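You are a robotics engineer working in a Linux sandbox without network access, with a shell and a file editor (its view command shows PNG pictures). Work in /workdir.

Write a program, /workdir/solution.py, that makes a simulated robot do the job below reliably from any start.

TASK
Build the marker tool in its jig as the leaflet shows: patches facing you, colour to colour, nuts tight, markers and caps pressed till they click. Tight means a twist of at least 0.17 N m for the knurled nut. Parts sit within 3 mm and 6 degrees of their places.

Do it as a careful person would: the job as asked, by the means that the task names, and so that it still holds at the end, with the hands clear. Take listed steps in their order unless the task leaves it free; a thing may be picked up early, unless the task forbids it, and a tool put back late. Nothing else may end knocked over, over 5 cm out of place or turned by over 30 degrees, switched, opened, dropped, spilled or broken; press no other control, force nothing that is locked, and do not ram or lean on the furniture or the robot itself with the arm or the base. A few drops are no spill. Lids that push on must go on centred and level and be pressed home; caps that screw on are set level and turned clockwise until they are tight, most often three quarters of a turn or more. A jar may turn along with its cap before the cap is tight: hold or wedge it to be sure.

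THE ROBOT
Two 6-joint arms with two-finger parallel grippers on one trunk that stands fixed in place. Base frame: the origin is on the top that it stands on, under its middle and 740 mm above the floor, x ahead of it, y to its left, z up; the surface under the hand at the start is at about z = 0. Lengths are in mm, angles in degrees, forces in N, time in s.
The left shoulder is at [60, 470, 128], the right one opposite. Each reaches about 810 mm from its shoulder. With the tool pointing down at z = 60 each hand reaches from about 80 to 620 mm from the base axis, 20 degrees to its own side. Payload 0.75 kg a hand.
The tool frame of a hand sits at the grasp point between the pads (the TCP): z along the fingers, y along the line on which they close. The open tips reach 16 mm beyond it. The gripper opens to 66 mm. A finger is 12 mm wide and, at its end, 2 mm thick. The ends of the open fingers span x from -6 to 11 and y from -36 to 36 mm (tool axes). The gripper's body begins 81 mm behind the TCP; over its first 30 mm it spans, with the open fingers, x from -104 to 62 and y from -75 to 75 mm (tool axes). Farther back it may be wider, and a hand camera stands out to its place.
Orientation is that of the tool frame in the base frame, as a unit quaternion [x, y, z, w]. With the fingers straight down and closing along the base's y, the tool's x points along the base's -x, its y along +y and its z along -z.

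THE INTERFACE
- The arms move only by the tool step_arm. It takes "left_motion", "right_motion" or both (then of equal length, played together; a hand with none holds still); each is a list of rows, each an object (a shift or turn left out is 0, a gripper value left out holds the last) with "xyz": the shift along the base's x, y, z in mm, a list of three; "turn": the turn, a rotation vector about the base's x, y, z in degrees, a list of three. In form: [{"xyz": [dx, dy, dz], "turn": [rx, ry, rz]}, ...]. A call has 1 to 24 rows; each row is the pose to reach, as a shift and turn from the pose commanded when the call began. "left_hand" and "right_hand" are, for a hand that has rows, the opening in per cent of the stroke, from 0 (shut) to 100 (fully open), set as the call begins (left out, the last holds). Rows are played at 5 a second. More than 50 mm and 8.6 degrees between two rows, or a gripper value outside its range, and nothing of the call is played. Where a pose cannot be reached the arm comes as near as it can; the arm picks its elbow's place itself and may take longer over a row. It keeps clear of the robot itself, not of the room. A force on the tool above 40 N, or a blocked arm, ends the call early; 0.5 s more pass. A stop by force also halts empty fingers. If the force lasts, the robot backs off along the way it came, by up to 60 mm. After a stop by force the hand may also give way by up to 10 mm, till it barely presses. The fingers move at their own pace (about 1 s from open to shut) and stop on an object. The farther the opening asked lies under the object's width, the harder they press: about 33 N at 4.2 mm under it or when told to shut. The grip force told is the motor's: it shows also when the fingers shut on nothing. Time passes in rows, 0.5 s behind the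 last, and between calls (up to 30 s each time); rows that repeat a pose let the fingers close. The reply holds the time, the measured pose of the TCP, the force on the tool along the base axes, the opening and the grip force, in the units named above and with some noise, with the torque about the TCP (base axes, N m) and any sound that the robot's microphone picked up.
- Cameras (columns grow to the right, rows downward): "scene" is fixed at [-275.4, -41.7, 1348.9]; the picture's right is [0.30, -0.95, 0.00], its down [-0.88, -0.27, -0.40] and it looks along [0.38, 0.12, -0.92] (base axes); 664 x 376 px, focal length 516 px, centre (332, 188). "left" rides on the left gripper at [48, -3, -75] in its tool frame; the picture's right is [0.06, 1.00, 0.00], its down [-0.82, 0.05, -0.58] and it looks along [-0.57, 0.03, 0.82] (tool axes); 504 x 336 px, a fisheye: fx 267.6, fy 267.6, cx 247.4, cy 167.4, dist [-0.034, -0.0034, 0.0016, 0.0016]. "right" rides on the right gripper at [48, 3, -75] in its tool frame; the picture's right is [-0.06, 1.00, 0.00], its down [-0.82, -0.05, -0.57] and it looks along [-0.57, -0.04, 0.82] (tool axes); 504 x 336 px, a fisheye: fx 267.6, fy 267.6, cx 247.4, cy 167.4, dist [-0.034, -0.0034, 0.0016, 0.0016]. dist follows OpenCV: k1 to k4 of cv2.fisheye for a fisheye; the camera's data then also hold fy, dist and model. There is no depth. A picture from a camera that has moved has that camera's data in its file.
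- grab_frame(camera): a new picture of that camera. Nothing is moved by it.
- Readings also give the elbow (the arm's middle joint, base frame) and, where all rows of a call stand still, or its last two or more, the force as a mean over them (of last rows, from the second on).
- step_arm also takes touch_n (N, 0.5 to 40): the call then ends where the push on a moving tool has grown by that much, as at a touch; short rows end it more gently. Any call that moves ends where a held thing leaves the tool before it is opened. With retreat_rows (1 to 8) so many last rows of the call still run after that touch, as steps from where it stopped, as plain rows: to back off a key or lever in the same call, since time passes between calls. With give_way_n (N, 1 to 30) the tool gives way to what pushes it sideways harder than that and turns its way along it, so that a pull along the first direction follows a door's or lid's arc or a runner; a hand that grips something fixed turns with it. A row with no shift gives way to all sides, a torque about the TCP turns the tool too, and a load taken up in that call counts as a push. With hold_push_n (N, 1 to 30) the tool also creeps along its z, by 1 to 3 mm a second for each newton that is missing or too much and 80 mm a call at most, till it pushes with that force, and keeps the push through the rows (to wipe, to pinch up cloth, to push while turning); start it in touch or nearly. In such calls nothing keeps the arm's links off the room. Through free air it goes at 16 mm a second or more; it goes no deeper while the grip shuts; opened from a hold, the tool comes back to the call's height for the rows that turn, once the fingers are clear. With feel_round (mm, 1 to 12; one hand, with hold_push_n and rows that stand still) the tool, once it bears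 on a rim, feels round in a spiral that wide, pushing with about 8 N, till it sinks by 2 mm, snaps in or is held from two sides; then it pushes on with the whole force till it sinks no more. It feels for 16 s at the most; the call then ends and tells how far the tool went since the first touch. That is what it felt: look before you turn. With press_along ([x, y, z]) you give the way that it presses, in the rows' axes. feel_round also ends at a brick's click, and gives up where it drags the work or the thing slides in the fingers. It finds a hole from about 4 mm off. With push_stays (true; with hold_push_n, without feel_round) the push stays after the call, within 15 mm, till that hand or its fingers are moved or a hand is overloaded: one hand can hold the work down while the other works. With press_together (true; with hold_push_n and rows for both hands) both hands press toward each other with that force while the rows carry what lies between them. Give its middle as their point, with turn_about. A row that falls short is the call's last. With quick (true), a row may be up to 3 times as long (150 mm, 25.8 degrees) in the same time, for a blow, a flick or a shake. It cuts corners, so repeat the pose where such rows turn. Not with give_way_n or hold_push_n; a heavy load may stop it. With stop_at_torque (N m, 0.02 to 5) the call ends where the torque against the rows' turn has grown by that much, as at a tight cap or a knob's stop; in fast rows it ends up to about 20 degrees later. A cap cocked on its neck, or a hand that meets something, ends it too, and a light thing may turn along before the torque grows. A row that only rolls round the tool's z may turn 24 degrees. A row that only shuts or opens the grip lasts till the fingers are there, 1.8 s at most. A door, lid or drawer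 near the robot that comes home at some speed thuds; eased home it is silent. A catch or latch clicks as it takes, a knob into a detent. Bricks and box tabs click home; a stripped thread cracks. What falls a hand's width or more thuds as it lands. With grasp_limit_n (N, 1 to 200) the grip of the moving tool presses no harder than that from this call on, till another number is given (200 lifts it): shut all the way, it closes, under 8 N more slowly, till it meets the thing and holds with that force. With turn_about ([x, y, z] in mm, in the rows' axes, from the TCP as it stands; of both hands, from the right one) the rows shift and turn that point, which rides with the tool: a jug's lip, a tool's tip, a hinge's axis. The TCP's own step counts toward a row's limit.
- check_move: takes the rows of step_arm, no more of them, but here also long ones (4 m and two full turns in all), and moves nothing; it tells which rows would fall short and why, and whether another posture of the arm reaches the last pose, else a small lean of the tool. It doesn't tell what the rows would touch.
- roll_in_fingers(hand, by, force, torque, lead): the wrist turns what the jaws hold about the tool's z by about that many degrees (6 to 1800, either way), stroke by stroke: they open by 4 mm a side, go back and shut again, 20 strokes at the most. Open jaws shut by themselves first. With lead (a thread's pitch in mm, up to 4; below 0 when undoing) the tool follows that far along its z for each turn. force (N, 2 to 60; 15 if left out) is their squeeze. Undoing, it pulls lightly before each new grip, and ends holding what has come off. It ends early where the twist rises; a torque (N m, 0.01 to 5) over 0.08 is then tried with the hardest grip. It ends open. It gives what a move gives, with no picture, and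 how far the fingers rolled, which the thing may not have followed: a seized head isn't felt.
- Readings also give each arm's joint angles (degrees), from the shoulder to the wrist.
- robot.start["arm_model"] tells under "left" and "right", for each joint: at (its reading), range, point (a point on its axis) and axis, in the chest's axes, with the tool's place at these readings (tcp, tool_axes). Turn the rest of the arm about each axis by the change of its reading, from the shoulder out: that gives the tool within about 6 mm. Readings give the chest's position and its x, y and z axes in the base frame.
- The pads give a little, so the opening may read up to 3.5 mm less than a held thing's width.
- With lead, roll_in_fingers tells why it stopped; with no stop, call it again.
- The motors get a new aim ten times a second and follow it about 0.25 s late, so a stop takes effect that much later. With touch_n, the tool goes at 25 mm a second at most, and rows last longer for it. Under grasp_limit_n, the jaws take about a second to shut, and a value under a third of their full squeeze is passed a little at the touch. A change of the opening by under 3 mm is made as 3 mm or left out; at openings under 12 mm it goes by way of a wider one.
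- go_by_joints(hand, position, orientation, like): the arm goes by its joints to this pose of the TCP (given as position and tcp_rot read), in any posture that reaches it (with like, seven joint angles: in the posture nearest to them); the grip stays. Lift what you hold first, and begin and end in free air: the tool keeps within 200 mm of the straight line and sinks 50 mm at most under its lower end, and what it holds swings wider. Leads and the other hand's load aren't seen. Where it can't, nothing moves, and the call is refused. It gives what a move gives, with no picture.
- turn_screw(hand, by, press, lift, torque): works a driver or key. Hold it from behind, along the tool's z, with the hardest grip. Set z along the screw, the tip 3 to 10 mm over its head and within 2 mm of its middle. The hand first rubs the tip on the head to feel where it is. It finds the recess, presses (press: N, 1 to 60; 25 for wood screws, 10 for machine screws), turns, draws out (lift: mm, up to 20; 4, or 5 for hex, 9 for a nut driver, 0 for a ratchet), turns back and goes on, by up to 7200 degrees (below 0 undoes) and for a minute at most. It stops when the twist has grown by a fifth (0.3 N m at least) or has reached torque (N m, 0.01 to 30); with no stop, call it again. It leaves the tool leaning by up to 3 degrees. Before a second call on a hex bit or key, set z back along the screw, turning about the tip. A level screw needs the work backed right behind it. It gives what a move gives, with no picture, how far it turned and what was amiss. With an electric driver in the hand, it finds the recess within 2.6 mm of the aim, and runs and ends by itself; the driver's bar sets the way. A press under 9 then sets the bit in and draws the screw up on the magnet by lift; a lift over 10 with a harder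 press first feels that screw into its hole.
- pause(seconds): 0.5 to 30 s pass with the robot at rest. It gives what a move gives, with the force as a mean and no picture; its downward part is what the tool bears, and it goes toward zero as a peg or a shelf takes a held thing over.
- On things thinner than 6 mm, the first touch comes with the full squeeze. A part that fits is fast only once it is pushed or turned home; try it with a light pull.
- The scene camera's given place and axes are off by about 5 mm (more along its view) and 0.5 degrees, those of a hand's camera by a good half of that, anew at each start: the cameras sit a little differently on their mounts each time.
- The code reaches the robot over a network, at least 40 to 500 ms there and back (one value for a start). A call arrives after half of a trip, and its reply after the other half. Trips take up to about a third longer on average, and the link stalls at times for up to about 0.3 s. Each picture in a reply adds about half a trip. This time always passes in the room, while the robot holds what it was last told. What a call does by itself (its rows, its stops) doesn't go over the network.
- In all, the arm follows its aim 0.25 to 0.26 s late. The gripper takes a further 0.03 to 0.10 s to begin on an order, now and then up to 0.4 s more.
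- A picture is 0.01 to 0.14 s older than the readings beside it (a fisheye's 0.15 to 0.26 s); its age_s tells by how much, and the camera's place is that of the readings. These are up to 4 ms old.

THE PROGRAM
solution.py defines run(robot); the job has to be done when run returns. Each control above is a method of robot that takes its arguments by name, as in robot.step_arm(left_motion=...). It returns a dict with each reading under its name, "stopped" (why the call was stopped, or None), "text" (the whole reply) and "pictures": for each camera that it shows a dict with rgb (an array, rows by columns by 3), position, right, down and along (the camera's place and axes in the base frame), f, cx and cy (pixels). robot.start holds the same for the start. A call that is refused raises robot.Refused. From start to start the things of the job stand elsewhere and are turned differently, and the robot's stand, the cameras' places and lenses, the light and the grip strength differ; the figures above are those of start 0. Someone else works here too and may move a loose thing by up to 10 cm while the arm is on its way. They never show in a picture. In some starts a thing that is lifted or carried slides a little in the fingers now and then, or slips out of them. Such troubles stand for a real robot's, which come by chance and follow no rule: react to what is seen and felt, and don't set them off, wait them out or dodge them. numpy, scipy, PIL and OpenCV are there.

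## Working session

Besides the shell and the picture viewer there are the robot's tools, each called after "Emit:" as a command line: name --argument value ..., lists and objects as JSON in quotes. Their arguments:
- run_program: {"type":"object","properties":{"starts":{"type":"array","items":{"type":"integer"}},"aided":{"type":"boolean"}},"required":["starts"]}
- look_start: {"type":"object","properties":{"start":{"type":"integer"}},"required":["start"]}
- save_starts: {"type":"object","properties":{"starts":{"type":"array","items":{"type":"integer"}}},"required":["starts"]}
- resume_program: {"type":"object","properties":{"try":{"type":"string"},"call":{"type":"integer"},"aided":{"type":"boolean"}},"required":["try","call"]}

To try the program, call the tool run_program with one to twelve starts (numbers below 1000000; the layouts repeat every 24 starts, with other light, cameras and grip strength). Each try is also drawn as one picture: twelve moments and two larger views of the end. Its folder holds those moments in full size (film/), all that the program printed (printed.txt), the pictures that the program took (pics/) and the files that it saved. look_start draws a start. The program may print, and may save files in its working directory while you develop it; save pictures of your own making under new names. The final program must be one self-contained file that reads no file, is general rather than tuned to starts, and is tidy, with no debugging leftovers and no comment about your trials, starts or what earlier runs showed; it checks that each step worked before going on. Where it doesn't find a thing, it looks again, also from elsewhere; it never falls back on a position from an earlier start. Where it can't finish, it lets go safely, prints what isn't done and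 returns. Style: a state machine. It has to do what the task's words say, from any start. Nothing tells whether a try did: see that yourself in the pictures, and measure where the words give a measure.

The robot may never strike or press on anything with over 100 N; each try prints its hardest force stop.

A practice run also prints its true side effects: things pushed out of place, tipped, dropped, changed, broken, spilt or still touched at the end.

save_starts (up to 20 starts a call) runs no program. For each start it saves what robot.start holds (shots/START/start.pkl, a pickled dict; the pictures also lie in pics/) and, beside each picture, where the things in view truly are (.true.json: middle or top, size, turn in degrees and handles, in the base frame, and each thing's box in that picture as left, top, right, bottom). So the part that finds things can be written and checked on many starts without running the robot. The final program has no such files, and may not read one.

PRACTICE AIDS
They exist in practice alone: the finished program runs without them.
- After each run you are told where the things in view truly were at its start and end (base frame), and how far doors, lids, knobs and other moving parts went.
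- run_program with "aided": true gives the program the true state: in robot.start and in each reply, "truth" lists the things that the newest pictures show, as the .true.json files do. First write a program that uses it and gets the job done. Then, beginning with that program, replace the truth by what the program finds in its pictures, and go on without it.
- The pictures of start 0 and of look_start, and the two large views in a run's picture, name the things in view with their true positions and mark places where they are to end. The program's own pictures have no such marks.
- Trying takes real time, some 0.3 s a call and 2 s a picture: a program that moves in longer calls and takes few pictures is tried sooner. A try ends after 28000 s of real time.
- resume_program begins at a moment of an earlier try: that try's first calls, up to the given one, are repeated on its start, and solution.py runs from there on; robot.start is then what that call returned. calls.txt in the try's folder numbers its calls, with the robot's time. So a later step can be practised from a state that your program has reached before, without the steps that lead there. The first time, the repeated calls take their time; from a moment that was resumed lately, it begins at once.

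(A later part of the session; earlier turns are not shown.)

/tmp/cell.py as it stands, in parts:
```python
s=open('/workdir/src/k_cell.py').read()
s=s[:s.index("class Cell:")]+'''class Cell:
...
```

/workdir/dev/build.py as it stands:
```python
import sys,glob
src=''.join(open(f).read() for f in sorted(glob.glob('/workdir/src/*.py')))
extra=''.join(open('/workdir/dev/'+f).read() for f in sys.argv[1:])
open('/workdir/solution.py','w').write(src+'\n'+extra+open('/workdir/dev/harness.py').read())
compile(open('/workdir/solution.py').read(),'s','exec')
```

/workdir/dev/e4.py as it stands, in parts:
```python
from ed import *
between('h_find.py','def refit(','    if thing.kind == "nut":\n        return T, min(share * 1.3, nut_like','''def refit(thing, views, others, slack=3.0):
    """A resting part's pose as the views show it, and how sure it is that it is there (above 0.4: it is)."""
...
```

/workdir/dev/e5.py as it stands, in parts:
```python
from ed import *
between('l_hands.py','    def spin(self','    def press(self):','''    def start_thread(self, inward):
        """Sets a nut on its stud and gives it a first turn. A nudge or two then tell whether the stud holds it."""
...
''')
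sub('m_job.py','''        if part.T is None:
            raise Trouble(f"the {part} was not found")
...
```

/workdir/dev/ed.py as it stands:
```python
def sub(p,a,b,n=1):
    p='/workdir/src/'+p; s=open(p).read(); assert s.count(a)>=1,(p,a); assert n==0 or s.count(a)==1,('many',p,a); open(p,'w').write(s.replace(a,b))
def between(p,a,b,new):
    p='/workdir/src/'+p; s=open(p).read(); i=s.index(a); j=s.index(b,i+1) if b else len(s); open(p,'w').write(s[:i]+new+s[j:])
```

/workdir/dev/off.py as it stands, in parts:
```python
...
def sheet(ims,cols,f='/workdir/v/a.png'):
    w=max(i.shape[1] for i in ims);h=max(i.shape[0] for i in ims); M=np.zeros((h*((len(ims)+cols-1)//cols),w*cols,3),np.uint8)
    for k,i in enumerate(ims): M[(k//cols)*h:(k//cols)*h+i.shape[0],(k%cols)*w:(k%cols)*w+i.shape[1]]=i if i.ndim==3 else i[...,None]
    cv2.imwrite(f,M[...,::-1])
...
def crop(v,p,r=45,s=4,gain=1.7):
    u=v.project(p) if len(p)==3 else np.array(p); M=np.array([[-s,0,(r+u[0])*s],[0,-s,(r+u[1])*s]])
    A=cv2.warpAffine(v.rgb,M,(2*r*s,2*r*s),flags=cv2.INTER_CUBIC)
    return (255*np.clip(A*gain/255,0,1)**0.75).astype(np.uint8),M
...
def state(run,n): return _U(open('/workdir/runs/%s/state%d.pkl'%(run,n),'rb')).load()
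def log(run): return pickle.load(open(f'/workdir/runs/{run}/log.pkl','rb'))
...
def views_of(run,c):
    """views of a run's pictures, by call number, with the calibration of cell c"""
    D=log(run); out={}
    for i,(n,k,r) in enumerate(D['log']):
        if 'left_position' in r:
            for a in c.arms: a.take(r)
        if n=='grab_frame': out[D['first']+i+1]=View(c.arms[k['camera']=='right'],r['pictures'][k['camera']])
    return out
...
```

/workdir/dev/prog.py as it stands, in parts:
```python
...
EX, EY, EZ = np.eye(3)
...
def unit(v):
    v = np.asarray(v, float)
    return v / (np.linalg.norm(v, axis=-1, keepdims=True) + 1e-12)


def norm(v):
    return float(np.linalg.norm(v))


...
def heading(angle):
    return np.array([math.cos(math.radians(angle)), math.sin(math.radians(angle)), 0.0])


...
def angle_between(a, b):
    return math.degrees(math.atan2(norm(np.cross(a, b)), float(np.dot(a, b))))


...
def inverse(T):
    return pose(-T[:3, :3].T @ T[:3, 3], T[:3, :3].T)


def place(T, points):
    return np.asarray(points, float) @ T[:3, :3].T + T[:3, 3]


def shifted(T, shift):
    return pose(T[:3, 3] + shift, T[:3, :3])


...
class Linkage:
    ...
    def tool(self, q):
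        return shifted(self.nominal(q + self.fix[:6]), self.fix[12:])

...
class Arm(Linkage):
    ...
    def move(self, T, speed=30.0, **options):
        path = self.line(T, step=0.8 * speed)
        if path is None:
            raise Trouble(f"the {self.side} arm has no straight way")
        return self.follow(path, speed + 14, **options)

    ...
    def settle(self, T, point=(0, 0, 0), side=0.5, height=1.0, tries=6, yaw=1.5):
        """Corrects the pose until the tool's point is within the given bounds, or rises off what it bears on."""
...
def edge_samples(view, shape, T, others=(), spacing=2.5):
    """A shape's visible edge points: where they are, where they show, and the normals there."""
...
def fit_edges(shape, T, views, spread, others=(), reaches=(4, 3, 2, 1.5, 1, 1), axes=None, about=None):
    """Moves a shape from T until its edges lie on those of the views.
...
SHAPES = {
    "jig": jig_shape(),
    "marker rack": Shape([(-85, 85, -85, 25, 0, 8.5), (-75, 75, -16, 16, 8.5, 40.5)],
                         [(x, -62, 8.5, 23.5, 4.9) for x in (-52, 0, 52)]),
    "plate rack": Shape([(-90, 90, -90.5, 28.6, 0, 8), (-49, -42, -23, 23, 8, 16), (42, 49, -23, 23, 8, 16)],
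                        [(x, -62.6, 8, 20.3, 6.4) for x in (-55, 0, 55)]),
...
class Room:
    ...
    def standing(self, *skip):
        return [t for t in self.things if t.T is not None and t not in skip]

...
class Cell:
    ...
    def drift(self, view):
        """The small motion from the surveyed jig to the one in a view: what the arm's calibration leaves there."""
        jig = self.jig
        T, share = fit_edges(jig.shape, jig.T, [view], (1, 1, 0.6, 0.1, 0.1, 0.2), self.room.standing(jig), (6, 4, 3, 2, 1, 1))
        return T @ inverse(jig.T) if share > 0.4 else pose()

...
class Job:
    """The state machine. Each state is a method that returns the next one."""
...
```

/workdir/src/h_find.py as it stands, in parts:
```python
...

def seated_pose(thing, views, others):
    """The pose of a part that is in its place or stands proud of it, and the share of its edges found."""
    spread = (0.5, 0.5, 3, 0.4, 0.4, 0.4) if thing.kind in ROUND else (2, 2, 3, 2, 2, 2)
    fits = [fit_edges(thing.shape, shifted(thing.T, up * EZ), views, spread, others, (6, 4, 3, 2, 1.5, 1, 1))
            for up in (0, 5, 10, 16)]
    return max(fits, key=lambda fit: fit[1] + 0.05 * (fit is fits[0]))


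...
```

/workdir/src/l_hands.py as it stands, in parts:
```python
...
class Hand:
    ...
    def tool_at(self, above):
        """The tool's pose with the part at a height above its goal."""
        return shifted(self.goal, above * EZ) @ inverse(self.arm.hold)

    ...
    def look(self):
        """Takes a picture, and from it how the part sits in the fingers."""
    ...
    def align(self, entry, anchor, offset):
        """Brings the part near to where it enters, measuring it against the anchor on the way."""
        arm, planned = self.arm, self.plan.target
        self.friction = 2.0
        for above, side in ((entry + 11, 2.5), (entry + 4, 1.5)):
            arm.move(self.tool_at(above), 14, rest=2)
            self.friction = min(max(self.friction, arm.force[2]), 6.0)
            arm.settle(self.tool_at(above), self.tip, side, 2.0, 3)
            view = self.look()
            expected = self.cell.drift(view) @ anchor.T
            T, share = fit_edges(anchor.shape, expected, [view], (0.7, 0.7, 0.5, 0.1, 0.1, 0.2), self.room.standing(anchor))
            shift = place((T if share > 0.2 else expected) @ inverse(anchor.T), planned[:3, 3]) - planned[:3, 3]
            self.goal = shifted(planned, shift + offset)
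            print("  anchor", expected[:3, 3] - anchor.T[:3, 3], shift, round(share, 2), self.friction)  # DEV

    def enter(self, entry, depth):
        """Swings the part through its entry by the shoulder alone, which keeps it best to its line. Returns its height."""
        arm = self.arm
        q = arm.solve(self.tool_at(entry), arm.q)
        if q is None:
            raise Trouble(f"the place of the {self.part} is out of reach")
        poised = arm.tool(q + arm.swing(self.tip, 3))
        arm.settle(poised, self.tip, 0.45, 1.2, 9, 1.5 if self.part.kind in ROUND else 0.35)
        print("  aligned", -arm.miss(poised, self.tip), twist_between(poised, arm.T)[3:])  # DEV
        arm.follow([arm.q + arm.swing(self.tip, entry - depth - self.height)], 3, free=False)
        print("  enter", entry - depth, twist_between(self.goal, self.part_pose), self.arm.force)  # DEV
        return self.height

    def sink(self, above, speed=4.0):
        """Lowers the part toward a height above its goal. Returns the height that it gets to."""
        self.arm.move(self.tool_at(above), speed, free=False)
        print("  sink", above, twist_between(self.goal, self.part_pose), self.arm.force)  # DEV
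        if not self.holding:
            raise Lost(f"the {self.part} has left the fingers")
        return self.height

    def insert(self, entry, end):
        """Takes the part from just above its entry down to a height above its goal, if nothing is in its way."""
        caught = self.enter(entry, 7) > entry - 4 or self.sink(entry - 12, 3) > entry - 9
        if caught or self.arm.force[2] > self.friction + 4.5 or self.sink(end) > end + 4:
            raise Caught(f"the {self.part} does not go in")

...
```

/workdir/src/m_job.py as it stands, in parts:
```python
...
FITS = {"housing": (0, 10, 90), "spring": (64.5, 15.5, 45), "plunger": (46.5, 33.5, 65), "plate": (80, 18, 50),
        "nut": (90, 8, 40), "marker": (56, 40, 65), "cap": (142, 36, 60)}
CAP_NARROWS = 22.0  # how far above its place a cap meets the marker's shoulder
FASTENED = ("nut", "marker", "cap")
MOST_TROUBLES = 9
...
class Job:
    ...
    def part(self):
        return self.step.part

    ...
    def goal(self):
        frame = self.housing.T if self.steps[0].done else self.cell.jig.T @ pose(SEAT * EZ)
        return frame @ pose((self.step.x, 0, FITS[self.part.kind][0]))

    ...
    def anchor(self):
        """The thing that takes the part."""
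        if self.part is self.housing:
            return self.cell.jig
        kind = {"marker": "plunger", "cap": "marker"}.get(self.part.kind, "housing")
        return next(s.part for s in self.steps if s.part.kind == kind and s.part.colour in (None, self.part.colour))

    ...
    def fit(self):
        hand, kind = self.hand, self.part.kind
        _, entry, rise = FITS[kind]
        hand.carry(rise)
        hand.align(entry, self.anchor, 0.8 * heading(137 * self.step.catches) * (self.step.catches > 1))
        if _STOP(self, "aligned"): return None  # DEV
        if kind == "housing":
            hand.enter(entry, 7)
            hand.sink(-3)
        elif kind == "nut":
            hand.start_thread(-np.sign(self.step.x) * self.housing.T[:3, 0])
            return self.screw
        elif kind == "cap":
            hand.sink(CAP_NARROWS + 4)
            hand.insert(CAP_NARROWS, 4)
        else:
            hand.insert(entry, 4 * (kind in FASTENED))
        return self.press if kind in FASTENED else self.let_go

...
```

```bash
cd /workdir && python3 - <<'E'
import sys; sys.path.insert(0,'dev')
from ed import *
sub('h_find.py','def seated_pose(','''def anchor_pose(thing, T, view, others):
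    """The pose of a thing that takes a part, from a view that has it near T. A marker's tip has play."""
    play = 1.5 if thing.kind == "marker" else 0.7
    starts = [shifted(T, aside * view.T[:3, 0]) for aside in ((0, -2.2, 2.2) if thing.kind == "marker" else (0,))]
    fits = [fit_edges(thing.shape, start, [view], (play, play, 0.45, 0.1, 0.1, 0.2), others) for start in starts]
    found, share = max(fits, key=lambda fit: fit[1])
    print("  anchor", found[:3, 3] - T[:3, 3], round(share, 2))  # DEV
    return found if share > 0.2 else T


def seated_pose(''')
between('l_hands.py','        for above, side in ((entry + 11','    def enter','''        for above, side in ((entry + 16, 2.5), (entry + 4, 1.5)):
            arm.move(self.tool_at(above), 14, rest=2)
            self.friction = min(max(self.friction, arm.force[2]), 6.0)
            arm.settle(self.tool_at(above), self.tip, side, 2.0, 3)
            view = self.look()
            T = anchor_pose(anchor, self.cell.drift(view) @ anchor.T, view, self.room.standing(anchor))
            self.goal = shifted(planned, place(T @ inverse(anchor.T), planned[:3, 3]) - planned[:3, 3] + offset)
            print("  anchor goal", self.goal[:3, 3] - planned[:3, 3], self.friction)  # DEV

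''')
sub('m_job.py','"cap": (142, 36, 60)}\nCAP_NARROWS = 22.0  # how far above its place a cap meets the marker\'s shoulder\n','"cap": (142, 20, 60)}\n')
sub('m_job.py','''        elif kind == "cap":
            hand.sink(CAP_NARROWS + 4)
            hand.insert(CAP_NARROWS, 4)
''','')
sub('m_job.py','0.8 * heading(137 * self.step.catches) * (self.step.catches > 1))','0.7 * math.sqrt(max(catches - 1, 0)) * heading(137 * catches))')
sub('m_job.py','        hand, kind = self.hand, self.part.kind\n        _, entry','        hand, kind, catches = self.hand, self.part.kind, self.step.catches\n        _, entry')
E
cat > dev/t23.py <<'E'
from off import *
run='053_start105'
job=state(run,648); c=job.cell; V=views_of(run,c)
for name,ks in (('teal marker',[666,668]),('purple marker',[k for k in sorted(V) if 722<k<770]),('orange marker',[k for k in sorted(V) if k>825])):
  m=[s.part for s in job.steps if str(s.part)==name][0]
  for k in ks:
    v=V[k]; o=place(m.T,(0,0,105)); n=unit((o-v.eye)*(1,1,0)); ex=np.cross(n,EZ)
    T=anchor_pose(m,m.T,v,c.room.standing(m))
    d=place(T,(0,0,105))-o; print(name,k,np.array([d@ex,d@n,d[2]]))
E
cd dev; python3 t23.py | paste - -; grep -n "entry\|FITS" ../src/*.py
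```

```text
  anchor [0.01 0.14 0.07] 0.54	teal marker 666 [ 0.13 -0.04  0.07]
  anchor [ 0.17  0.51 -0.21] 0.57	teal marker 668 [ 0.44 -0.32 -0.21]
  anchor [-1.58  1.14  0.07] 0.59	purple marker 726 [ 1.81 -0.74  0.07]
  anchor [-1.56  1.19  0.19] 0.49	purple marker 728 [ 1.83 -0.83  0.19]
  anchor [ 0.29 -0.96  0.05] 0.5	purple marker 737 [-0.48  0.87  0.05]
  anchor [ 0.08 -0.69  0.3 ] 0.46	purple marker 739 [-0.24  0.65  0.3 ]
  anchor [-1.74  1.21  0.11] 0.59	purple marker 749 [ 1.98 -0.76  0.11]
  anchor [-1.77  1.16  0.14] 0.51	purple marker 751 [ 2.01 -0.77  0.14]
  anchor [-1.74  1.05 -0.05] 0.56	purple marker 758 [ 1.95 -0.66 -0.05]
  anchor [-1.7   1.26  0.19] 0.45	purple marker 760 [ 1.97 -0.87  0.19]
  anchor [-1.63  0.23  0.13] 0.6	orange marker 826 [1.54 0.57 0.13]
  anchor [-1.65  0.18  0.15] 0.53	orange marker 828 [1.55 0.61 0.15]
  anchor [-1.92  1.11  0.08] 0.61	orange marker 838 [ 2.22 -0.11  0.08]
  anchor [-1.91  0.49  0.1 ] 0.55	orange marker 840 [1.92 0.48 0.1 ]
  anchor [-1.83  0.78  0.1 ] 0.62	orange marker 851 [1.99 0.15 0.1 ]
  anchor [-1.72  0.76  0.03] 0.55	orange marker 853 [1.88 0.14 0.03]
  anchor [-1.93  0.77  0.13] 0.63	orange marker 860 [2.08 0.22 0.13]
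  anchor [-1.71  0.69 -0.1 ] 0.57	orange marker 862 [ 1.84  0.18 -0.1 ]
  anchor [-1.75  0.63  0.11] 0.63	orange marker 871 [1.84 0.28 0.11]
  anchor [-1.74  0.28  0.06] 0.53	orange marker 873 [1.68 0.57 0.06]
  anchor [-1.94  0.98  0.06] 0.62	orange marker 880 [ 2.19 -0.    0.06]
  anchor [-1.68  1.13  0.04] 0.57	orange marker 882 [ 2.02 -0.19  0.04]
  anchor [-1.76  1.02  0.1 ] 0.62	orange marker 892 [ 2.03 -0.05  0.1 ]
  anchor [-2.04  0.82  0.06] 0.55	orange marker 894 [2.2  0.23 0.06]
../src/l_hands.py:102:    def align(self, entry, anchor, offset):
../src/l_hands.py:106:        for above, side in ((entry + 16, 2.5), (entry + 4, 1.5)):
../src/l_hands.py:115:    def enter(self, entry, depth):
../src/l_hands.py:116:        """Swings the part through its entry by the shoulder alone, which keeps it best to its line. Returns its height."""
../src/l_hands.py:118:        q = arm.solve(self.tool_at(entry), arm.q)
../src/l_hands.py:124:        arm.follow([arm.q + arm.swing(self.tip, entry - depth - self.height)], 3, free=False)
../src/l_hands.py:125:        print("  enter", entry - depth, twist_between(self.goal, self.part_pose), self.arm.force)  # DEV
../src/l_hands.py:136:    def insert(self, entry, end):
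../src/l_hands.py:137:        """Takes the part from just above its entry down to a height above its goal, if nothing is in its way."""
../src/l_hands.py:138:        caught = self.enter(entry, 7) > entry - 4 or self.sink(entry - 12, 3) > entry - 9
../src/m_job.py:6:FITS = {"housing": (0, 10, 90), "spring": (64.5, 15.5, 45), "plunger": (46.5, 33.5, 65), "plate": (80, 18, 50),
../src/m_job.py:56:        return frame @ pose((self.step.x, 0, FITS[self.part.kind][0]))
../src/m_job.py:80:        pending.sort(key=lambda step: (list(FITS).index(step.part.kind), step.put_off))
../src/m_job.py:141:        cell, part, rise = self.cell, self.part, FITS[self.part.kind][2]
../src/m_job.py:178:        _, entry, rise = FITS[kind]
../src/m_job.py:180:        hand.align(entry, self.anchor, 0.7 * math.sqrt(max(catches - 1, 0)) * heading(137 * catches))
../src/m_job.py:183:            hand.enter(entry, 7)
../src/m_job.py:189:            hand.insert(entry, 4 * (kind in FASTENED))
../src/m_job.py:256:        if hand is not None and hand.withdraw(FITS[self.part.kind][2]):
../src/m_job.py:270:        if hand is not None and hand.withdraw(FITS[self.part.kind][2]):
```

```bash
cd /workdir && cat > dev/x12.py <<'E'
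_LIMIT=2400
def _STOP(job,where=None): return False
def run(robot):
    job=Job(robot); robot.cell=job.cell; job.run()
E
python3 dev/build.py x12.py
```

```text
(no output)
```

Emit:
run_program --starts '[137,125]'

```text
start 137: the program ran to its end; ended at 1398 s after 876 calls; force stops 0; side effects: none; picture: runs/054_start137/film.png
truly, at the start (base frame, mm): tool housing middle [441.0, 215.0, 49.0], turned -120.0 degrees; retaining plate middle [373.0, 469.0, 21.0], turned -93.0 degrees; coil spring middle [321.0, 592.0, 10.0], turned 171.0 degrees; orange plunger middle [197.0, 368.0, 25.0], turned 25.0 degrees; coil spring middle [236.0, 223.0, 25.0], turned 85.0 degrees; purple plunger middle [452.0, 434.0, 25.0], turned -41.0 degrees; coil spring middle [173.0, 258.0, 15.0], turned 54.0 degrees; teal plunger middle [328.0, 310.0, 25.0], turned -48.0 degrees; orange marker middle [395.0, -30.0, 69.0], turned 90.0 degrees; orange marker cap middle [113.0, 174.0, 8.0], turned -47.0 degrees; purple marker middle [395.0, -82.0, 69.0], turned 90.0 degrees; purple marker cap middle [394.0, -153.0, 8.0], turned 32.0 degrees; teal marker middle [395.0, 22.0, 69.0], turned 90.0 degrees; teal marker cap middle [363.0, 140.0, 8.0], turned 42.0 degrees; knurled nut middle [213.0, -65.0, 8.0], turned -39.0 degrees; knurled nut middle [260.0, 73.0, 8.0], turned -75.0 degrees
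truly, at the end (base frame, mm): tool housing middle [270.0, 214.0, 59.0], turned -90.0 degrees; retaining plate middle [270.0, 215.0, 95.0], turned 90.0 degrees; orange plunger middle [271.0, 245.0, 81.0], turned -31.0 degrees; purple plunger middle [271.0, 215.0, 81.0], turned -105.0 degrees; teal plunger middle [270.0, 184.0, 81.0], turned -136.0 degrees; orange marker middle [271.0, 245.0, 127.0], turned 76.0 degrees; orange marker cap middle [271.0, 245.0, 175.0], turned 60.0 degrees; purple marker middle [271.0, 215.0, 127.0], turned 46.0 degrees; purple marker cap middle [271.0, 215.0, 175.0], turned 90.0 degrees; teal marker middle [270.0, 184.0, 127.0], turned 89.0 degrees; teal marker cap middle [270.0, 184.0, 175.0], turned -179.0 degrees; knurled nut middle [270.0, 149.0, 108.0], turned -138.0 degrees; knurled nut middle [270.0, 281.0, 108.0], turned -128.0 degrees; peg board middle [342.0, 470.0, 10.0], turned -93.0 degrees; clamp bar middle [368.0, -541.0, 8.0], turned -91.0 degrees; contour slice middle [325.0, -310.0, 31.0], turned -91.0 degrees
 0.13  0.12] [-5.59  2.58 13.35] None
  check [-1.11  0.21  0.32 -0.11  0.01  0.  ] 0.6
[806 t=1293] purple cap
  inspect orange cap 2 0.99 -0.3033124259178259
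orange cap left  cost 13.6 lean 55 35.2 35.2
  pick orange cap [-0.13  0.25 -0.25 -0.66 -0.61  0.2 ] 1.01
  pick orange cap [-0.01  0.02  0.02  0.01  0.01 -0.01] 1.06
  grip 14.5 [-0.85 -0.16  0.11  0.45 -0.15 -0.06]
  hold [-0.7   0.68  0.19 -0.32 -0.56  0.46] 0.78 14.5
  hold [-0.52  0.81  0.06 -0.48 -0.42  0.69] 0.62 14.5
  anchor [-1.56 -2.57  0.67] 0.57
  anchor goal [-1.57 -2.58  0.67] 4.61
  hold [-0.53  0.79  0.08 -0.48 -0.4   0.69] 0.6 14.5
  anchor [-0.97 -1.65  0.97] 0.56
  anchor goal [-0.99 -1.66  0.97] 4.91
  aligned [-0.02 -0.14 -0.79] [ 0.13 -0.13 -0.3 ]
  enter 13 [ 0.25 -2.89 19.07 -0.43  1.03 -0.17] [-9.3  3.6  8.3]
trouble: the orange cap does not go in
  hold [-0.51  0.79 -0.02 -0.45 -0.31  0.64] 0.64 14.5
  anchor [-1.03 -2.13  0.58] 0.53
  anchor goal [-1.03 -2.14  0.58] 4.89
  hold [-0.4   0.8  -0.13 -0.47 -0.28  0.68] 0.62 14.5
  anchor [-1.01 -2.09  0.91] 0.56
  anchor goal [-1.03 -2.11  0.91] 4.99
  aligned [-0.1  -0.52  0.74] [ 0.04  0.18 -0.28]
  enter 13 [ 0.37 -3.73 19.24 -0.48  1.48 -0.22] [-7.5  3.8  7.6]
trouble: the orange cap does not go in
  hold [-0.46  0.81 -0.08 -0.5  -0.19  0.72] 0.63 14.5
  anchor [-1.37 -1.81  0.67] 0.63
  anchor goal [-1.33 -2.52  0.67] 4.67
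  hold [-0.47  0.79 -0.08 -0.47 -0.21  0.67] 0.62 14.5
  anchor [-1.31 -1.63  0.76] 0.61
  anchor goal [-1.31 -2.33  0.76] 4.67
  aligned [0.37 0.01 0.1 ] [-0.07  0.35 -0.37]
  enter 13 [ 0.81 -2.64 19.31 -0.84  1.58 -0.05] [-7.5  2.7  9.5]
trouble: the orange cap does not go in
  hold [-0.46  0.85 -0.08 -0.51 -0.25  0.73] 0.63 14.5
  anchor [-1.31 -2.47  0.63] 0.57
  anchor goal [-0.68 -1.72  0.63] 5.13
  hold [-0.49  0.77 -0.04 -0.44 -0.3   0.63] 0.62 14.5
  anchor [-0.63 -2.06  0.9 ] 0.59
  anchor goal [-0.02 -1.31  0.9 ] 5.13
  aligned [-0.02 -0.34  0.38] [ 0.32 -0.13 -0.13]
  enter 13 [ 0.97 -1.01 13.84  0.69  1.27 -0.31] [-3.3  1.3  1.4]
  sink 8 [-0.34  0.11  7.96 -0.03  0.08 -0.07] [12.1 -3.   1.1]
  sink 4 [-0.29  0.21  4.99  0.01 -0.01 -0.05] [0.9 1.4 5.5]
  sink -1 [ 0.21 -0.18 -0.02 -0.07 -0.03 -0.14] [1.9 0.4 6.3]
  press 10 [ 0.11 -1.91 -0.7  -0.59  0.15  0.14] [ 1.33  1.81 14.  ] None
  HEARD snap
  press 16 [-0.32 -1.67 -1.75 -0.55  0.48  0.04] [-2.06  2.09 16.3 ] None
  check [ 0.5   0.74 -0.7  -0.2   0.12 -0.  ] 0.6
[875 t=1393] orange cap
the marker tool is built
real 910 s cpu 99 s

start 125: the program ran to its end; ended at 1247 s after 809 calls; force stops 0; side effects: none; picture: runs/054_start125/film.png
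truly, at the start (base frame, mm): tool housing middle [49.0, 255.0, 49.0], turned 60.0 degrees; retaining plate middle [283.0, 457.0, 21.0], turned -74.0 degrees; coil spring middle [226.0, 123.0, 25.0], turned -66.0 degrees; orange plunger middle [366.0, 319.0, 25.0], turned 4.0 degrees; coil spring middle [256.0, 271.0, 25.0], turned 71.0 degrees; purple plunger middle [411.0, 193.0, 25.0], turned 56.0 degrees; coil spring middle [310.0, 229.0, 15.0], turned 153.0 degrees; teal plunger middle [476.0, 496.0, 25.0], turned 54.0 degrees; orange marker middle [367.0, -71.0, 69.0], turned 93.0 degrees; orange marker cap middle [274.0, -157.0, 13.0], turned 146.0 degrees; purple marker middle [369.0, -122.0, 69.0], turned 93.0 degrees; purple marker cap middle [158.0, 177.0, 8.0], turned -147.0 degrees; teal marker middle [364.0, -19.0, 69.0], turned 93.0 degrees; teal marker cap middle [124.0, 57.0, 8.0], turned 163.0 degrees; knurled nut middle [117.0, -4.0, 8.0], turned -34.0 degrees; knurled nut middle [429.0, -107.0, 8.0], turned 2.0 degrees
truly, at the end (base frame, mm): tool housing middle [220.0, 164.0, 59.0], turned -90.0 degrees; retaining plate middle [220.0, 164.0, 95.0], turned -90.0 degrees; orange plunger middle [220.0, 195.0, 81.0], turned -59.0 degrees; purple plunger middle [219.0, 164.0, 81.0], turned 14.0 degrees; teal plunger middle [220.0, 134.0, 81.0], turned 24.0 degrees; orange marker middle [220.0, 195.0, 127.0], turned 30.0 degrees; orange marker cap middle [220.0, 195.0, 175.0], turned 76.0 degrees; purple marker middle [219.0, 164.0, 127.0], turned 1.0 degrees; purple marker cap middle [219.0, 164.0, 175.0], turned 59.0 degrees; teal marker middle [220.0, 134.0, 127.0], turned 91.0 degrees; teal marker cap middle [220.0, 134.0, 175.0], turned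 68.0 degrees; knurled nut middle [220.0, 231.0, 108.0], turned -179.0 degrees; knurled nut middle [220.0, 99.0, 108.0], turned -38.0 degrees; contour slice middle [275.0, -360.0, 31.0], turned -91.0 degrees; peg board middle [254.0, 449.0, 10.0], turned -74.0 degrees; contour slice middle [385.0, -360.0, 43.0], turned -89.0 degrees
e cap does not go in
  hold [-0.05  0.88 -0.06 -0.5  -0.29  0.75] 0.59 14.3
  anchor [-0.28 -1.97  0.63] 0.47
  anchor goal [-0.6  -0.44  0.63] 4.4
  hold [-0.24  0.78  0.2  -0.46 -0.35  0.69] 0.56 14.3
  anchor [ 0.08 -2.34  0.62] 0.58
  anchor goal [-0.26 -0.82  0.62] 4.4
  aligned [ 0.05  0.32 -0.94] [ 0.71 -0.03 -0.56]
  enter 13 [ 0.9  -0.84 12.72  1.25  0.77 -0.51] [-2.5  2.6 -0.1]
  sink 8 [-0.01 -0.28  6.77  0.18  0.19  0.08] [ 7.3 -4.6  0.7]
  sink 4 [-0.68 -0.2   2.94 -0.05  0.01  0.23] [ 1.4 -0.7  5.2]
  sink -1 [-0.11 -0.91  0.46 -0.41 -0.09  0.32] [0.5 0.4 7. ]
  press 10 [-0.4  -1.22 -0.2  -0.57  0.64  0.78] [-2.13  0.55 12.22] None
  HEARD snap
  press 16 [ 0.03 -1.71 -0.98 -0.72  0.76  0.64] [-0.72  0.96 17.35] None
  check [ 3.55 -0.29  0.9  -0.5  -0.73  0.  ] 0.42
  check [-0.49 -0.07  0.01 -0.24  0.06  0.  ] 0.54
[750 t=1144] purple cap
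  inspect orange cap 2 0.58 -0.40823961681561105
orange cap right aside cost 6.4 lean 90 35.2 35.2
  pick orange cap [ 0.35 -0.83 -1.2  -1.57  4.36 -1.23] 1.04
  pick orange cap [ 0.08  0.6  -2.41 -1.44  2.97  0.44] 0.81
  grip 14.3 [-0.91  0.09  0.43 -0.32 -0.33 -0.15]
  hold [ 0.21  0.61 -3.78 -0.01  6.9  -0.11] 0.62 14.3
  hold [ 0.2  -0.07 -0.64  0.    0.49 -0.05] 0.57 14.3
  sink -0.3 [-0.    1.32  1.81  0.29  0.16 -0.19] [0.4 3.3 8.6]
[775 t=1188] orange cap
  inspect orange cap 2 0.95 0.1664648575933976
orange cap left  cost 14.5 lean 55 35.2 35.2
  pick orange cap [-0.34  0.89 -0.82  0.    0.39 -0.2 ] 1.03
  pick orange cap [ 0.1  -0.14  0.26  0.    0.14  0.03] 1.05
  grip 14.3 [-0.5  -0.77 -0.47  0.37 -0.38  0.09]
  hold [ 0.47  0.75 -0.57 -0.23 -0.33  0.32] 0.83 14.3
  hold [ 0.42  0.65 -0.36 -0.2  -0.4   0.29] 0.64 14.3
  anchor [ 0.12 -2.35  0.39] 0.49
  anchor goal [ 0.1  -2.36  0.39] 4.36
  hold [ 0.45  0.69 -0.36 -0.23 -0.36  0.34] 0.62 14.3
  anchor [-1.14 -2.58  1.16] 0.6
  anchor goal [ 0.39 -2.25  0.88] 4.5
  aligned [ 0.09  0.37 -0.89] [ 0.32  0.76 -0.24]
  enter 13 [ 0.43 -0.02 12.93  1.04  1.76 -0.31] [-1.7  2.9  1.2]
  sink 8 [-0.74 -0.33  8.2  -0.05 -0.11 -0.12] [ 7.7 -3.4  0.4]
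  sink 4 [-0.41  0.52  3.65  0.02 -0.02  0.13] [ 0.9 -1.   4.5]
  sink -1 [-0.46 -0.64  0.08 -0.38  0.09  0.33] [ 2.3 -0.2  7.2]
  press 10 [-0.99 -1.81 -0.48 -0.49  0.62  0.37] [-3.87  3.01 12.54] None
  HEARD snap
  press 16 [-0.98 -1.68 -1.39 -0.45  0.75  0.3 ] [-1.12  2.15 16.87] None
  check [ 0.6   0.93  0.06 -0.22  0.19 -0.  ] 0.6
[808 t=1242] orange cap
the marker tool is built
real 808 s cpu 104 s
```

View /workdir/runs/054_start137/film.png

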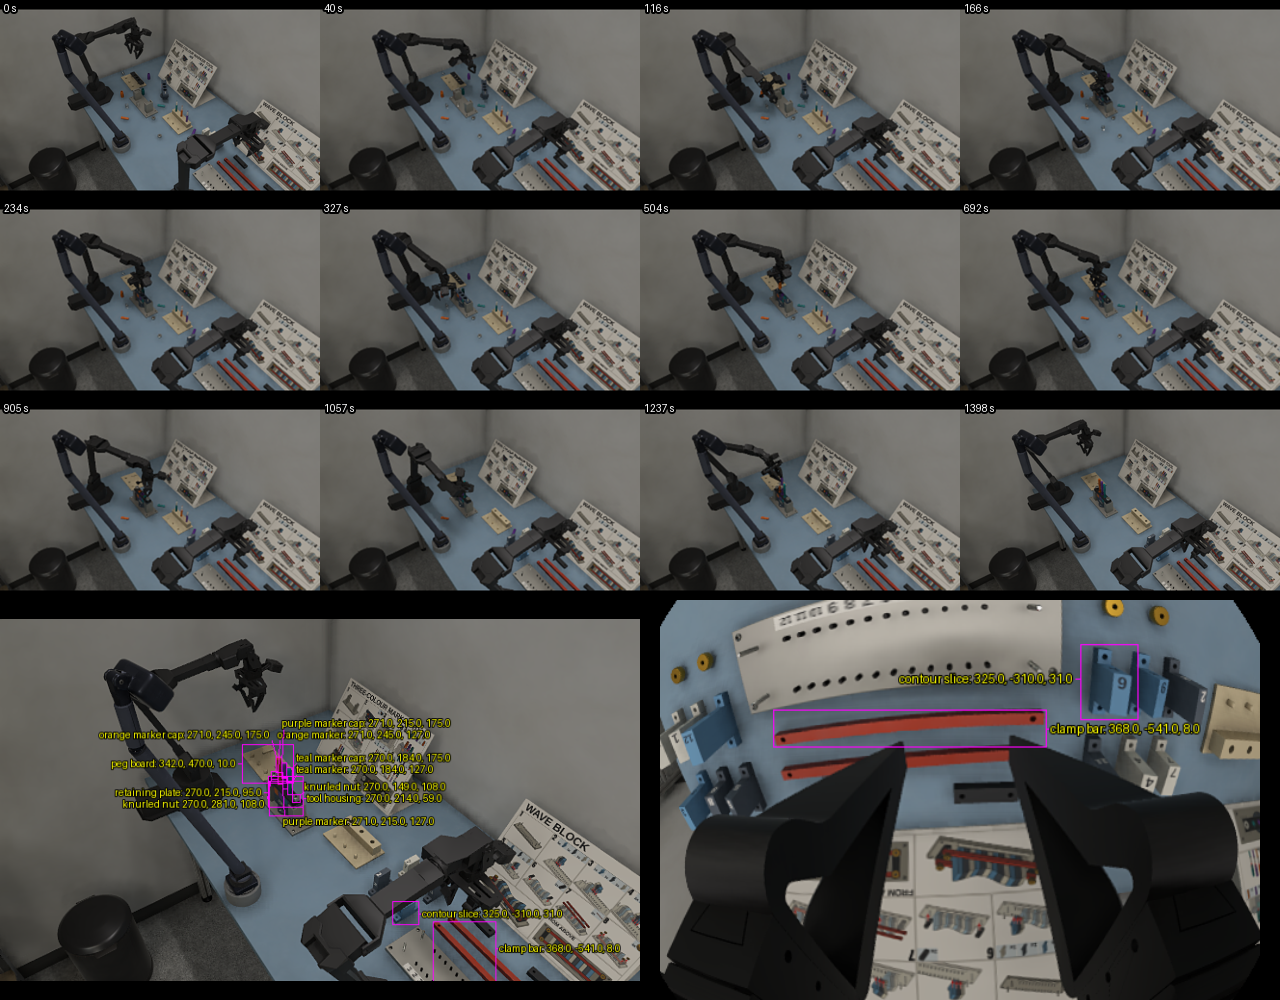

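```bash
cd /workdir; for r in 054_start137 054_start125; do echo == $r; grep -E "^(\[|trouble|  found|[a-z].*cost)" runs/$r/printed.txt | cut -c1-120; done
```

```text
== 054_start137
[]
[45 t=71] housing
spring left aside cost 3.9 lean 0 40.4 40.4
[69 t=147] spring
housing left  cost 3.6 lean 0 54 54
[100 t=191] housing
spring left  cost 4.6 lean 0 40.4 40.4
[139 t=248] spring
spring left  cost 17.4 lean 55 40.4 40.4
trouble: the spring is not where it was
[148 t=268] spring
  found spring [376.  610.   10.2]
[156 t=280] spring
spring left  cost 18.4 lean 55 40.4 40.4
[186 t=324] spring
spring left  cost 4.9 lean 0 40.4 40.4
trouble: the spring does not go in
[222 t=379] spring
spring left  cost 4.9 lean 0 40.4 40.4
[251 t=423] spring
teal plunger left  cost 5.1 lean 0 38 38
[271 t=453] teal plunger
purple plunger left  cost 4.5 lean 0 38 38
[292 t=485] purple plunger
orange plunger left  cost 4.7 lean 0 38 38
[318 t=523] orange plunger
plate left  cost 4.4 lean 0 54 54
[343 t=562] plate
nut left  cost 5.8 lean 0 43.2 43.2
[427 t=705] nut
nut left  cost 4.2 lean 0 43.2 43.2
trouble: the nut does not go onto its stud
trouble: the nut does not go onto its stud
[544 t=905] nut
teal marker left  cost 4.5 lean 15 31.4 31.4
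[572 t=942] teal marker
purple marker left  cost 9.3 lean 35 31.4 31.4
[600 t=984] purple marker
orange marker left  cost 5.1 lean 15 31.4 31.4
[625 t=1021] orange marker
teal cap left  cost 15.1 lean 65 35.2 35.2
trouble: the teal cap does not go in
[679 t=1099] teal cap
purple cap right aside cost 7.6 lean 80 22.2 35.2
[703 t=1145] purple cap
purple cap left  cost 13.7 lean 55 35.2 35.2
trouble: the purple cap does not go in
trouble: the purple cap does not go in
trouble: the purple cap does not go in
trouble: the purple cap does not go in
trouble: the purple cap does not go in
trouble: the purple cap does not go in
[806 t=1293] purple cap
orange cap left  cost 13.6 lean 55 35.2 35.2
trouble: the orange cap does not go in
trouble: the orange cap does not go in
trouble: the orange cap does not go in
[875 t=1393] orange cap
== 054_start125
[]
[45 t=65] housing
spring left aside cost 6.1 lean 20 40.4 40.4
[67 t=140] spring
housing left  cost 4.8 lean 15 54 54
[94 t=183] housing
spring left  cost 5.0 lean 0 40.4 40.4
[125 t=229] spring
spring left  cost 4.6 lean 0 40.4 40.4
[155 t=270] spring
spring left  cost 5.7 lean 12 40.4 40.4
[183 t=314] spring
teal plunger left  cost 4.6 lean 0 38 38
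[212 t=351] teal plunger
purple plunger left  cost 4.5 lean 0 38 38
[233 t=379] purple plunger
orange plunger left  cost 4.5 lean 0 38 38
[261 t=413] orange plunger
plate left  cost 4.4 lean 0 54 54
[282 t=439] plate
nut left  cost 5.6 lean 0 43.2 43.2
[369 t=583] nut
nut right aside cost 5.1 lean 10 43.2 43.2
[387 t=612] nut
nut left  cost 4.0 lean 0 43.2 43.2
[475 t=755] nut
teal marker left  cost 4.5 lean 15 31.4 31.4
[507 t=793] teal marker
purple marker left  cost 12.7 lean 45 23.4 31.4
[536 t=833] purple marker
orange marker left  cost 5.9 lean 25 31.4 31.4
[563 t=870] orange marker
teal cap left aside cost 4.2 lean 90 35.2 35.2
[587 t=918] teal cap
trouble: the teal cap is not where it was
[591 t=924] teal cap
  found teal cap [420.21 446.46   8.89]
[600 t=940] teal cap
teal cap left  cost 19.1 lean 65 35.2 27.2
[635 t=987] teal cap
purple cap left aside cost 17.4 lean 90 56.1 66
[653 t=1019] purple cap
purple cap left  cost 13.2 lean 55 35.2 35.2
trouble: the purple cap does not go in
trouble: the purple cap does not go in
trouble: the purple cap does not go in
trouble: the purple cap does not go in
trouble: the purple cap does not go in
trouble: the purple cap does not go in
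[750 t=1144] purple cap
orange cap right aside cost 6.4 lean 90 35.2 35.2
[775 t=1188] orange cap
orange cap left  cost 14.5 lean 55 35.2 35.2
[808 t=1242] orange cap
```

```bash
cd /workdir && for r in 054_start137 054_start125; do echo == $r; awk '/^teal cap/,0' runs/$r/printed.txt | grep -E "^(  hold|  anchor goal|  enter|  aligned|[a-z].*cost)" | awk '/hold/{h=$0} /anchor goal/{g=$0} /aligned/{a=$0} /enter/{print h,"|",g,"|",a,"|",$0} /cost/{print}' | tr -s ' ' | cut -c1-230; done; cat > dev/t24.py <<'E'
from off import *
run='054_start137'
job=state(run,703); c=job.cell; V=views_of(run,c); D=log(run)
m=[s.part for s in job.steps if str(s.part)=='purple marker'][0]
ks=[k for k in sorted(V) if 722<k<800][1::2]; print(ks)
ims=[]
for k in ks[:7]:
    v=V[k]; o=place(m.T,(0,0,105)); n=unit((v.eye-o)*(1,1,0)); ex=np.cross(EZ,n)
    T=anchor_pose(m,m.T,v,c.room.standing(m))
    A,M=crop(v,place(m.T,(0,0,118)),55,4); A=A[:,110:330].copy()
    for u in edge_samples(v,m.shape,T,c.room.standing(m),spacing=2.5)[1]: cv2.circle(A,tuple(int(x) for x in M@np.r_[u,1]-(110,0)),1,(255,0,0),-1)
    hold=D['log'][k][2]['_arms'][0]['hold']
    for u in edge_samples(v,SHAPES['cap'],v.tool@hold,spacing=2.5)[1]: cv2.circle(A,tuple(int(x) for x in M@np.r_[u,1]-(110,0)),1,(255,255,0),-1)
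    ims.append(A); print(n,angle_between(v.eye-o,n),norm(v.eye-o))
sheet(ims,7)
E
cd dev; python3 t24.py
```

```text
== 054_start137
teal cap left cost 15.1 lean 65 35.2 35.2
 hold [ 0.34 0.92 0.33 -0.33 0.18 0.69] 0.76 14.3 | anchor goal [1.48 1.49 0.97] 4.54 | aligned [-0.28 0.08 -0. ] [ 0.53 -0.71 0.2 ] | enter 13 [ 1.46 0.14 19.41 1.43 -1.22 0.23] [-1.1 4.7 7.2]
 hold [ 0.42 0.88 0.21 -0.3 0.2 0.62] 0.68 14.3 | anchor goal [-0.98 3.57 0.47] 6.0 | aligned [-0.71 0.2 12.79] [-0.2 1.19 0.34] | enter 13 [ 0.29 -3.36 8.37 3.64 2.06 0.39] [-0.5 5.3 0.8]
purple cap right aside cost 7.6 lean 80 22.2 35.2
purple cap left cost 13.7 lean 55 35.2 35.2
 hold [-0.39 0.21 0.23 0.04 -0.38 -0.04] 0.65 14.3 | anchor goal [-0.12 -1.38 0.76] 5.08 | aligned [ 0.53 -0.98 0.49] [ 1.15 -0.17 0.6 ] | enter 13 [ 1.12 -2.74 18.92 0.7 0.64 0.99] [-4.3 5.5 5.8]
 hold [-0.31 0.17 0.16 0.02 -0.38 -0.02] 0.62 14.3 | anchor goal [-0.3 -1.32 0.65] 5.5 | aligned [-0. 0.07 -0.12] [0.06 0.29 0.13] | enter 13 [ 0.16 -0.46 19.28 -0.26 1.01 0.5 ] [-6.3 5.4 5.1]
 hold [-0.38 0.31 0.21 -0.06 -0.41 0.09] 0.65 14.3 | anchor goal [-0.34 -1.62 0.78] 5.57 | aligned [-0.03 0.23 -0.34] [ 0.83 -0.42 -0.8 ] | enter 13 [ 0.34 -1.28 19.16 0.55 -0.07 -0.79] [-6.8 3.1 5.2]
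 hold [-0.41 0.19 0.26 0.01 -0.42 -0. ] 0.63 14.3 | anchor goal [ 1.2 -0.16 0.54] 5.54 | aligned [-0.18 0.22 -0.9 ] [ 0.37 0.12 -0.42] | enter 13 [ 0.85 -0.92 19.37 0.14 0.77 0. ] [-6.9 4.4 3. ]
 hold [-0.41 0.2 0.25 0.01 -0.41 -0. ] 0.63 14.3 | anchor goal [-1.44 -1.25 0.93] 5.54 | aligned [ 0.31 -0.05 1.19] [ 0.08 0.38 -0.01] | enter 13 [ 2.46 -2.14 19.05 -0.24 0.55 0.36] [-5.9 6.4 5.5]
 hold [-0.42 0.12 0.28 0.06 -0.4 -0.08] 0.64 14.3 | anchor goal [ 1.07 -1.95 0.7 ] 5.17 | aligned [0.06 0.14 0.17] [0.84 0.19 0.02] | enter 13 [ 0.91 -1.33 19.16 0.61 0.78 0.28] [-6. 6.3 3.6]
 hold [-0.17 0.16 0. 0.04 -0.3 -0.06] 0.61 14.3 | anchor goal [ 0.36 -0.53 0.59] 5.28 | aligned [-0.02 -0.18 0.82] [0.51 0.07 0.03] | enter 13 [ 0.44 -0.2 13.91 1.25 1.47 0.25] [-6. 4.4 -3.3]
orange cap left cost 13.6 lean 55 35.2 35.2
 hold [-0.53 0.79 0.08 -0.48 -0.4 0.69] 0.6 14.5 | anchor goal [-0.99 -1.66 0.97] 4.91 | aligned [-0.02 -0.14 -0.79] [ 0.13 -0.13 -0.3 ] | enter 13 [ 0.25 -2.89 19.07 -0.43 1.03 -0.17] [-9.3 3.6 8.3]
 hold [-0.4 0.8 -0.13 -0.47 -0.28 0.68] 0.62 14.5 | anchor goal [-1.03 -2.11 0.91] 4.99 | aligned [-0.1 -0.52 0.74] [ 0.04 0.18 -0.28] | enter 13 [ 0.37 -3.73 19.24 -0.48 1.48 -0.22] [-7.5 3.8 7.6]
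 hold [-0.47 0.79 -0.08 -0.47 -0.21 0.67] 0.62 14.5 | anchor goal [-1.31 -2.33 0.76] 4.67 | aligned [0.37 0.01 0.1 ] [-0.07 0.35 -0.37] | enter 13 [ 0.81 -2.64 19.31 -0.84 1.58 -0.05] [-7.5 2.7 9.5]
 hold [-0.49 0.77 -0.04 -0.44 -0.3 0.63] 0.62 14.5 | anchor goal [-0.02 -1.31 0.9 ] 5.13 | aligned [-0.02 -0.34 0.38] [ 0.32 -0.13 -0.13] | enter 13 [ 0.97 -1.01 13.84 0.69 1.27 -0.31] [-3.3 1.3 1.4]
== 054_start125
teal cap left aside cost 4.2 lean 90 35.2 35.2
teal cap left cost 19.1 lean 65 35.2 27.2
 hold [ 0.06 0.78 -0.99 -0.06 0.22 -0.13] 0.78 14.6 | anchor goal [-0.95 -0.28 0.02] 3.76 | aligned [ 0.32 0.24 -0.27] [0.39 0.47 0.43] | enter 13 [ 0.98 -0.44 11.66 1.12 1.28 0.35] [-3.1 2.5 2. ]
purple cap left aside cost 17.4 lean 90 56.1 66
purple cap left cost 13.2 lean 55 35.2 35.2
 hold [-0.24 0.85 0.21 -0.54 -0.41 0.81] 0.56 14.3 | anchor goal [ 0.16 -2.99 0.57] 4.47 | aligned [-0.15 -0.13 -0.04] [ 0.31 0.26 -0.57] | enter 13 [ 0.71 -3.61 20.2 -0.11 0.81 -0.25] [-4.8 6.6 6.8]
 hold [-0.23 0.81 0.23 -0.51 -0.33 0.76] 0.56 14.3 | anchor goal [-0.06 -3.16 0.28] 4.45 | aligned [-0.2 -0.3 0.73] [ 0.47 0.56 -0.07] | enter 13 [-0.58 -3.53 20.21 0.01 1.58 -0.08] [-4.4 6.1 7.7]
 hold [-0.24 0.79 0.22 -0.48 -0.35 0.72] 0.56 14.3 | anchor goal [ 0.08 -3.94 0.3 ] 4.39 | aligned [-0.08 -0.05 0.15] [ 0.1 0.32 -0.53] | enter 13 [ 0.73 -3.36 20.54 -0.34 1.23 -0.4 ] [-4.4 3.2 7.4]
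 hold [-0.02 0.84 -0.02 -0.54 -0.18 0.79] 0.54 14.3 | anchor goal [ 0.64 -2.26 0.24] 4.43 | aligned [-0.27 0.19 -0.57] [ 0.61 0.2 -0.74] | enter 13 [ 0.34 -3.07 20.24 -0.07 1. -0.55] [-5. 4.4 6. ]
 hold [-0.23 0.76 0.23 -0.47 -0.33 0.71] 0.56 14.3 | anchor goal [-1.06 -1.97 0.54] 4.33 | aligned [-0. -0.04 0.17] [0.56 0.43 0.12] | enter 13 [ 0.24 -3.42 20.04 0.01 1.33 0.37] [-5.5 2.4 6.3]
 hold [-0.2 0.73 0.15 -0.43 -0.41 0.65] 0.56 14.3 | anchor goal [ 0.93 -3.04 0.56] 4.49 | aligned [-0.23 -0. 0.18] [ 0.31 0.09 -0.2 ] | enter 13 [ 1.46 -3.04 20.01 -0.03 0.97 0.41] [-5.1 5.2 6.3]
 hold [-0.24 0.78 0.2 -0.46 -0.35 0.69] 0.56 14.3 | anchor goal [-0.26 -0.82 0.62] 4.4 | aligned [ 0.05 0.32 -0.94] [ 0.71 -0.03 -0.56] | enter 13 [ 0.9 -0.84 12.72 1.25 0.77 -0.51] [-2.5 2.6 -0.1]
orange cap right aside cost 6.4 lean 90 35.2 35.2
orange cap left cost 14.5 lean 55 35.2 35.2
 hold [ 0.45 0.69 -0.36 -0.23 -0.36 0.34] 0.62 14.3 | anchor goal [ 0.39 -2.25 0.88] 4.5 | aligned [ 0.09 0.37 -0.89] [ 0.32 0.76 -0.24] | enter 13 [ 0.43 -0.02 12.93 1.04 1.76 -0.31] [-1.7 2.9 1.2]
[726, 743, 754, 763, 772, 781, 792]
  anchor [-0.15 -1.32  0.88] 0.49
[-0.28  0.96  0.  ] 27.875436000969465 111.89786870896405
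  anchor [-0.31 -1.27  0.74] 0.47
[-0.28  0.96  0.  ] 26.106123844265966 112.29719369131602
  anchor [-0.43 -0.88  0.84] 0.49
[-0.29  0.96  0.  ] 27.090774050149435 112.00542556839095
  anchor [ 0.63 -1.03  0.52] 0.47
[-0.27  0.96  0.  ] 26.391830958541316 113.19965127562577
  anchor [-0.26 -1.12  0.96] 0.48
[-0.29  0.96  0.  ] 27.289427352891074 112.96678572228026
  anchor [-0.06 -1.17  0.74] 0.48
[-0.28  0.96  0.  ] 27.60230644193225 111.62050551027046
  anchor [ 0.55 -1.67  1.04] 0.44
[-0.28  0.96  0.  ] 26.516985283369184 112.7126098440643
```

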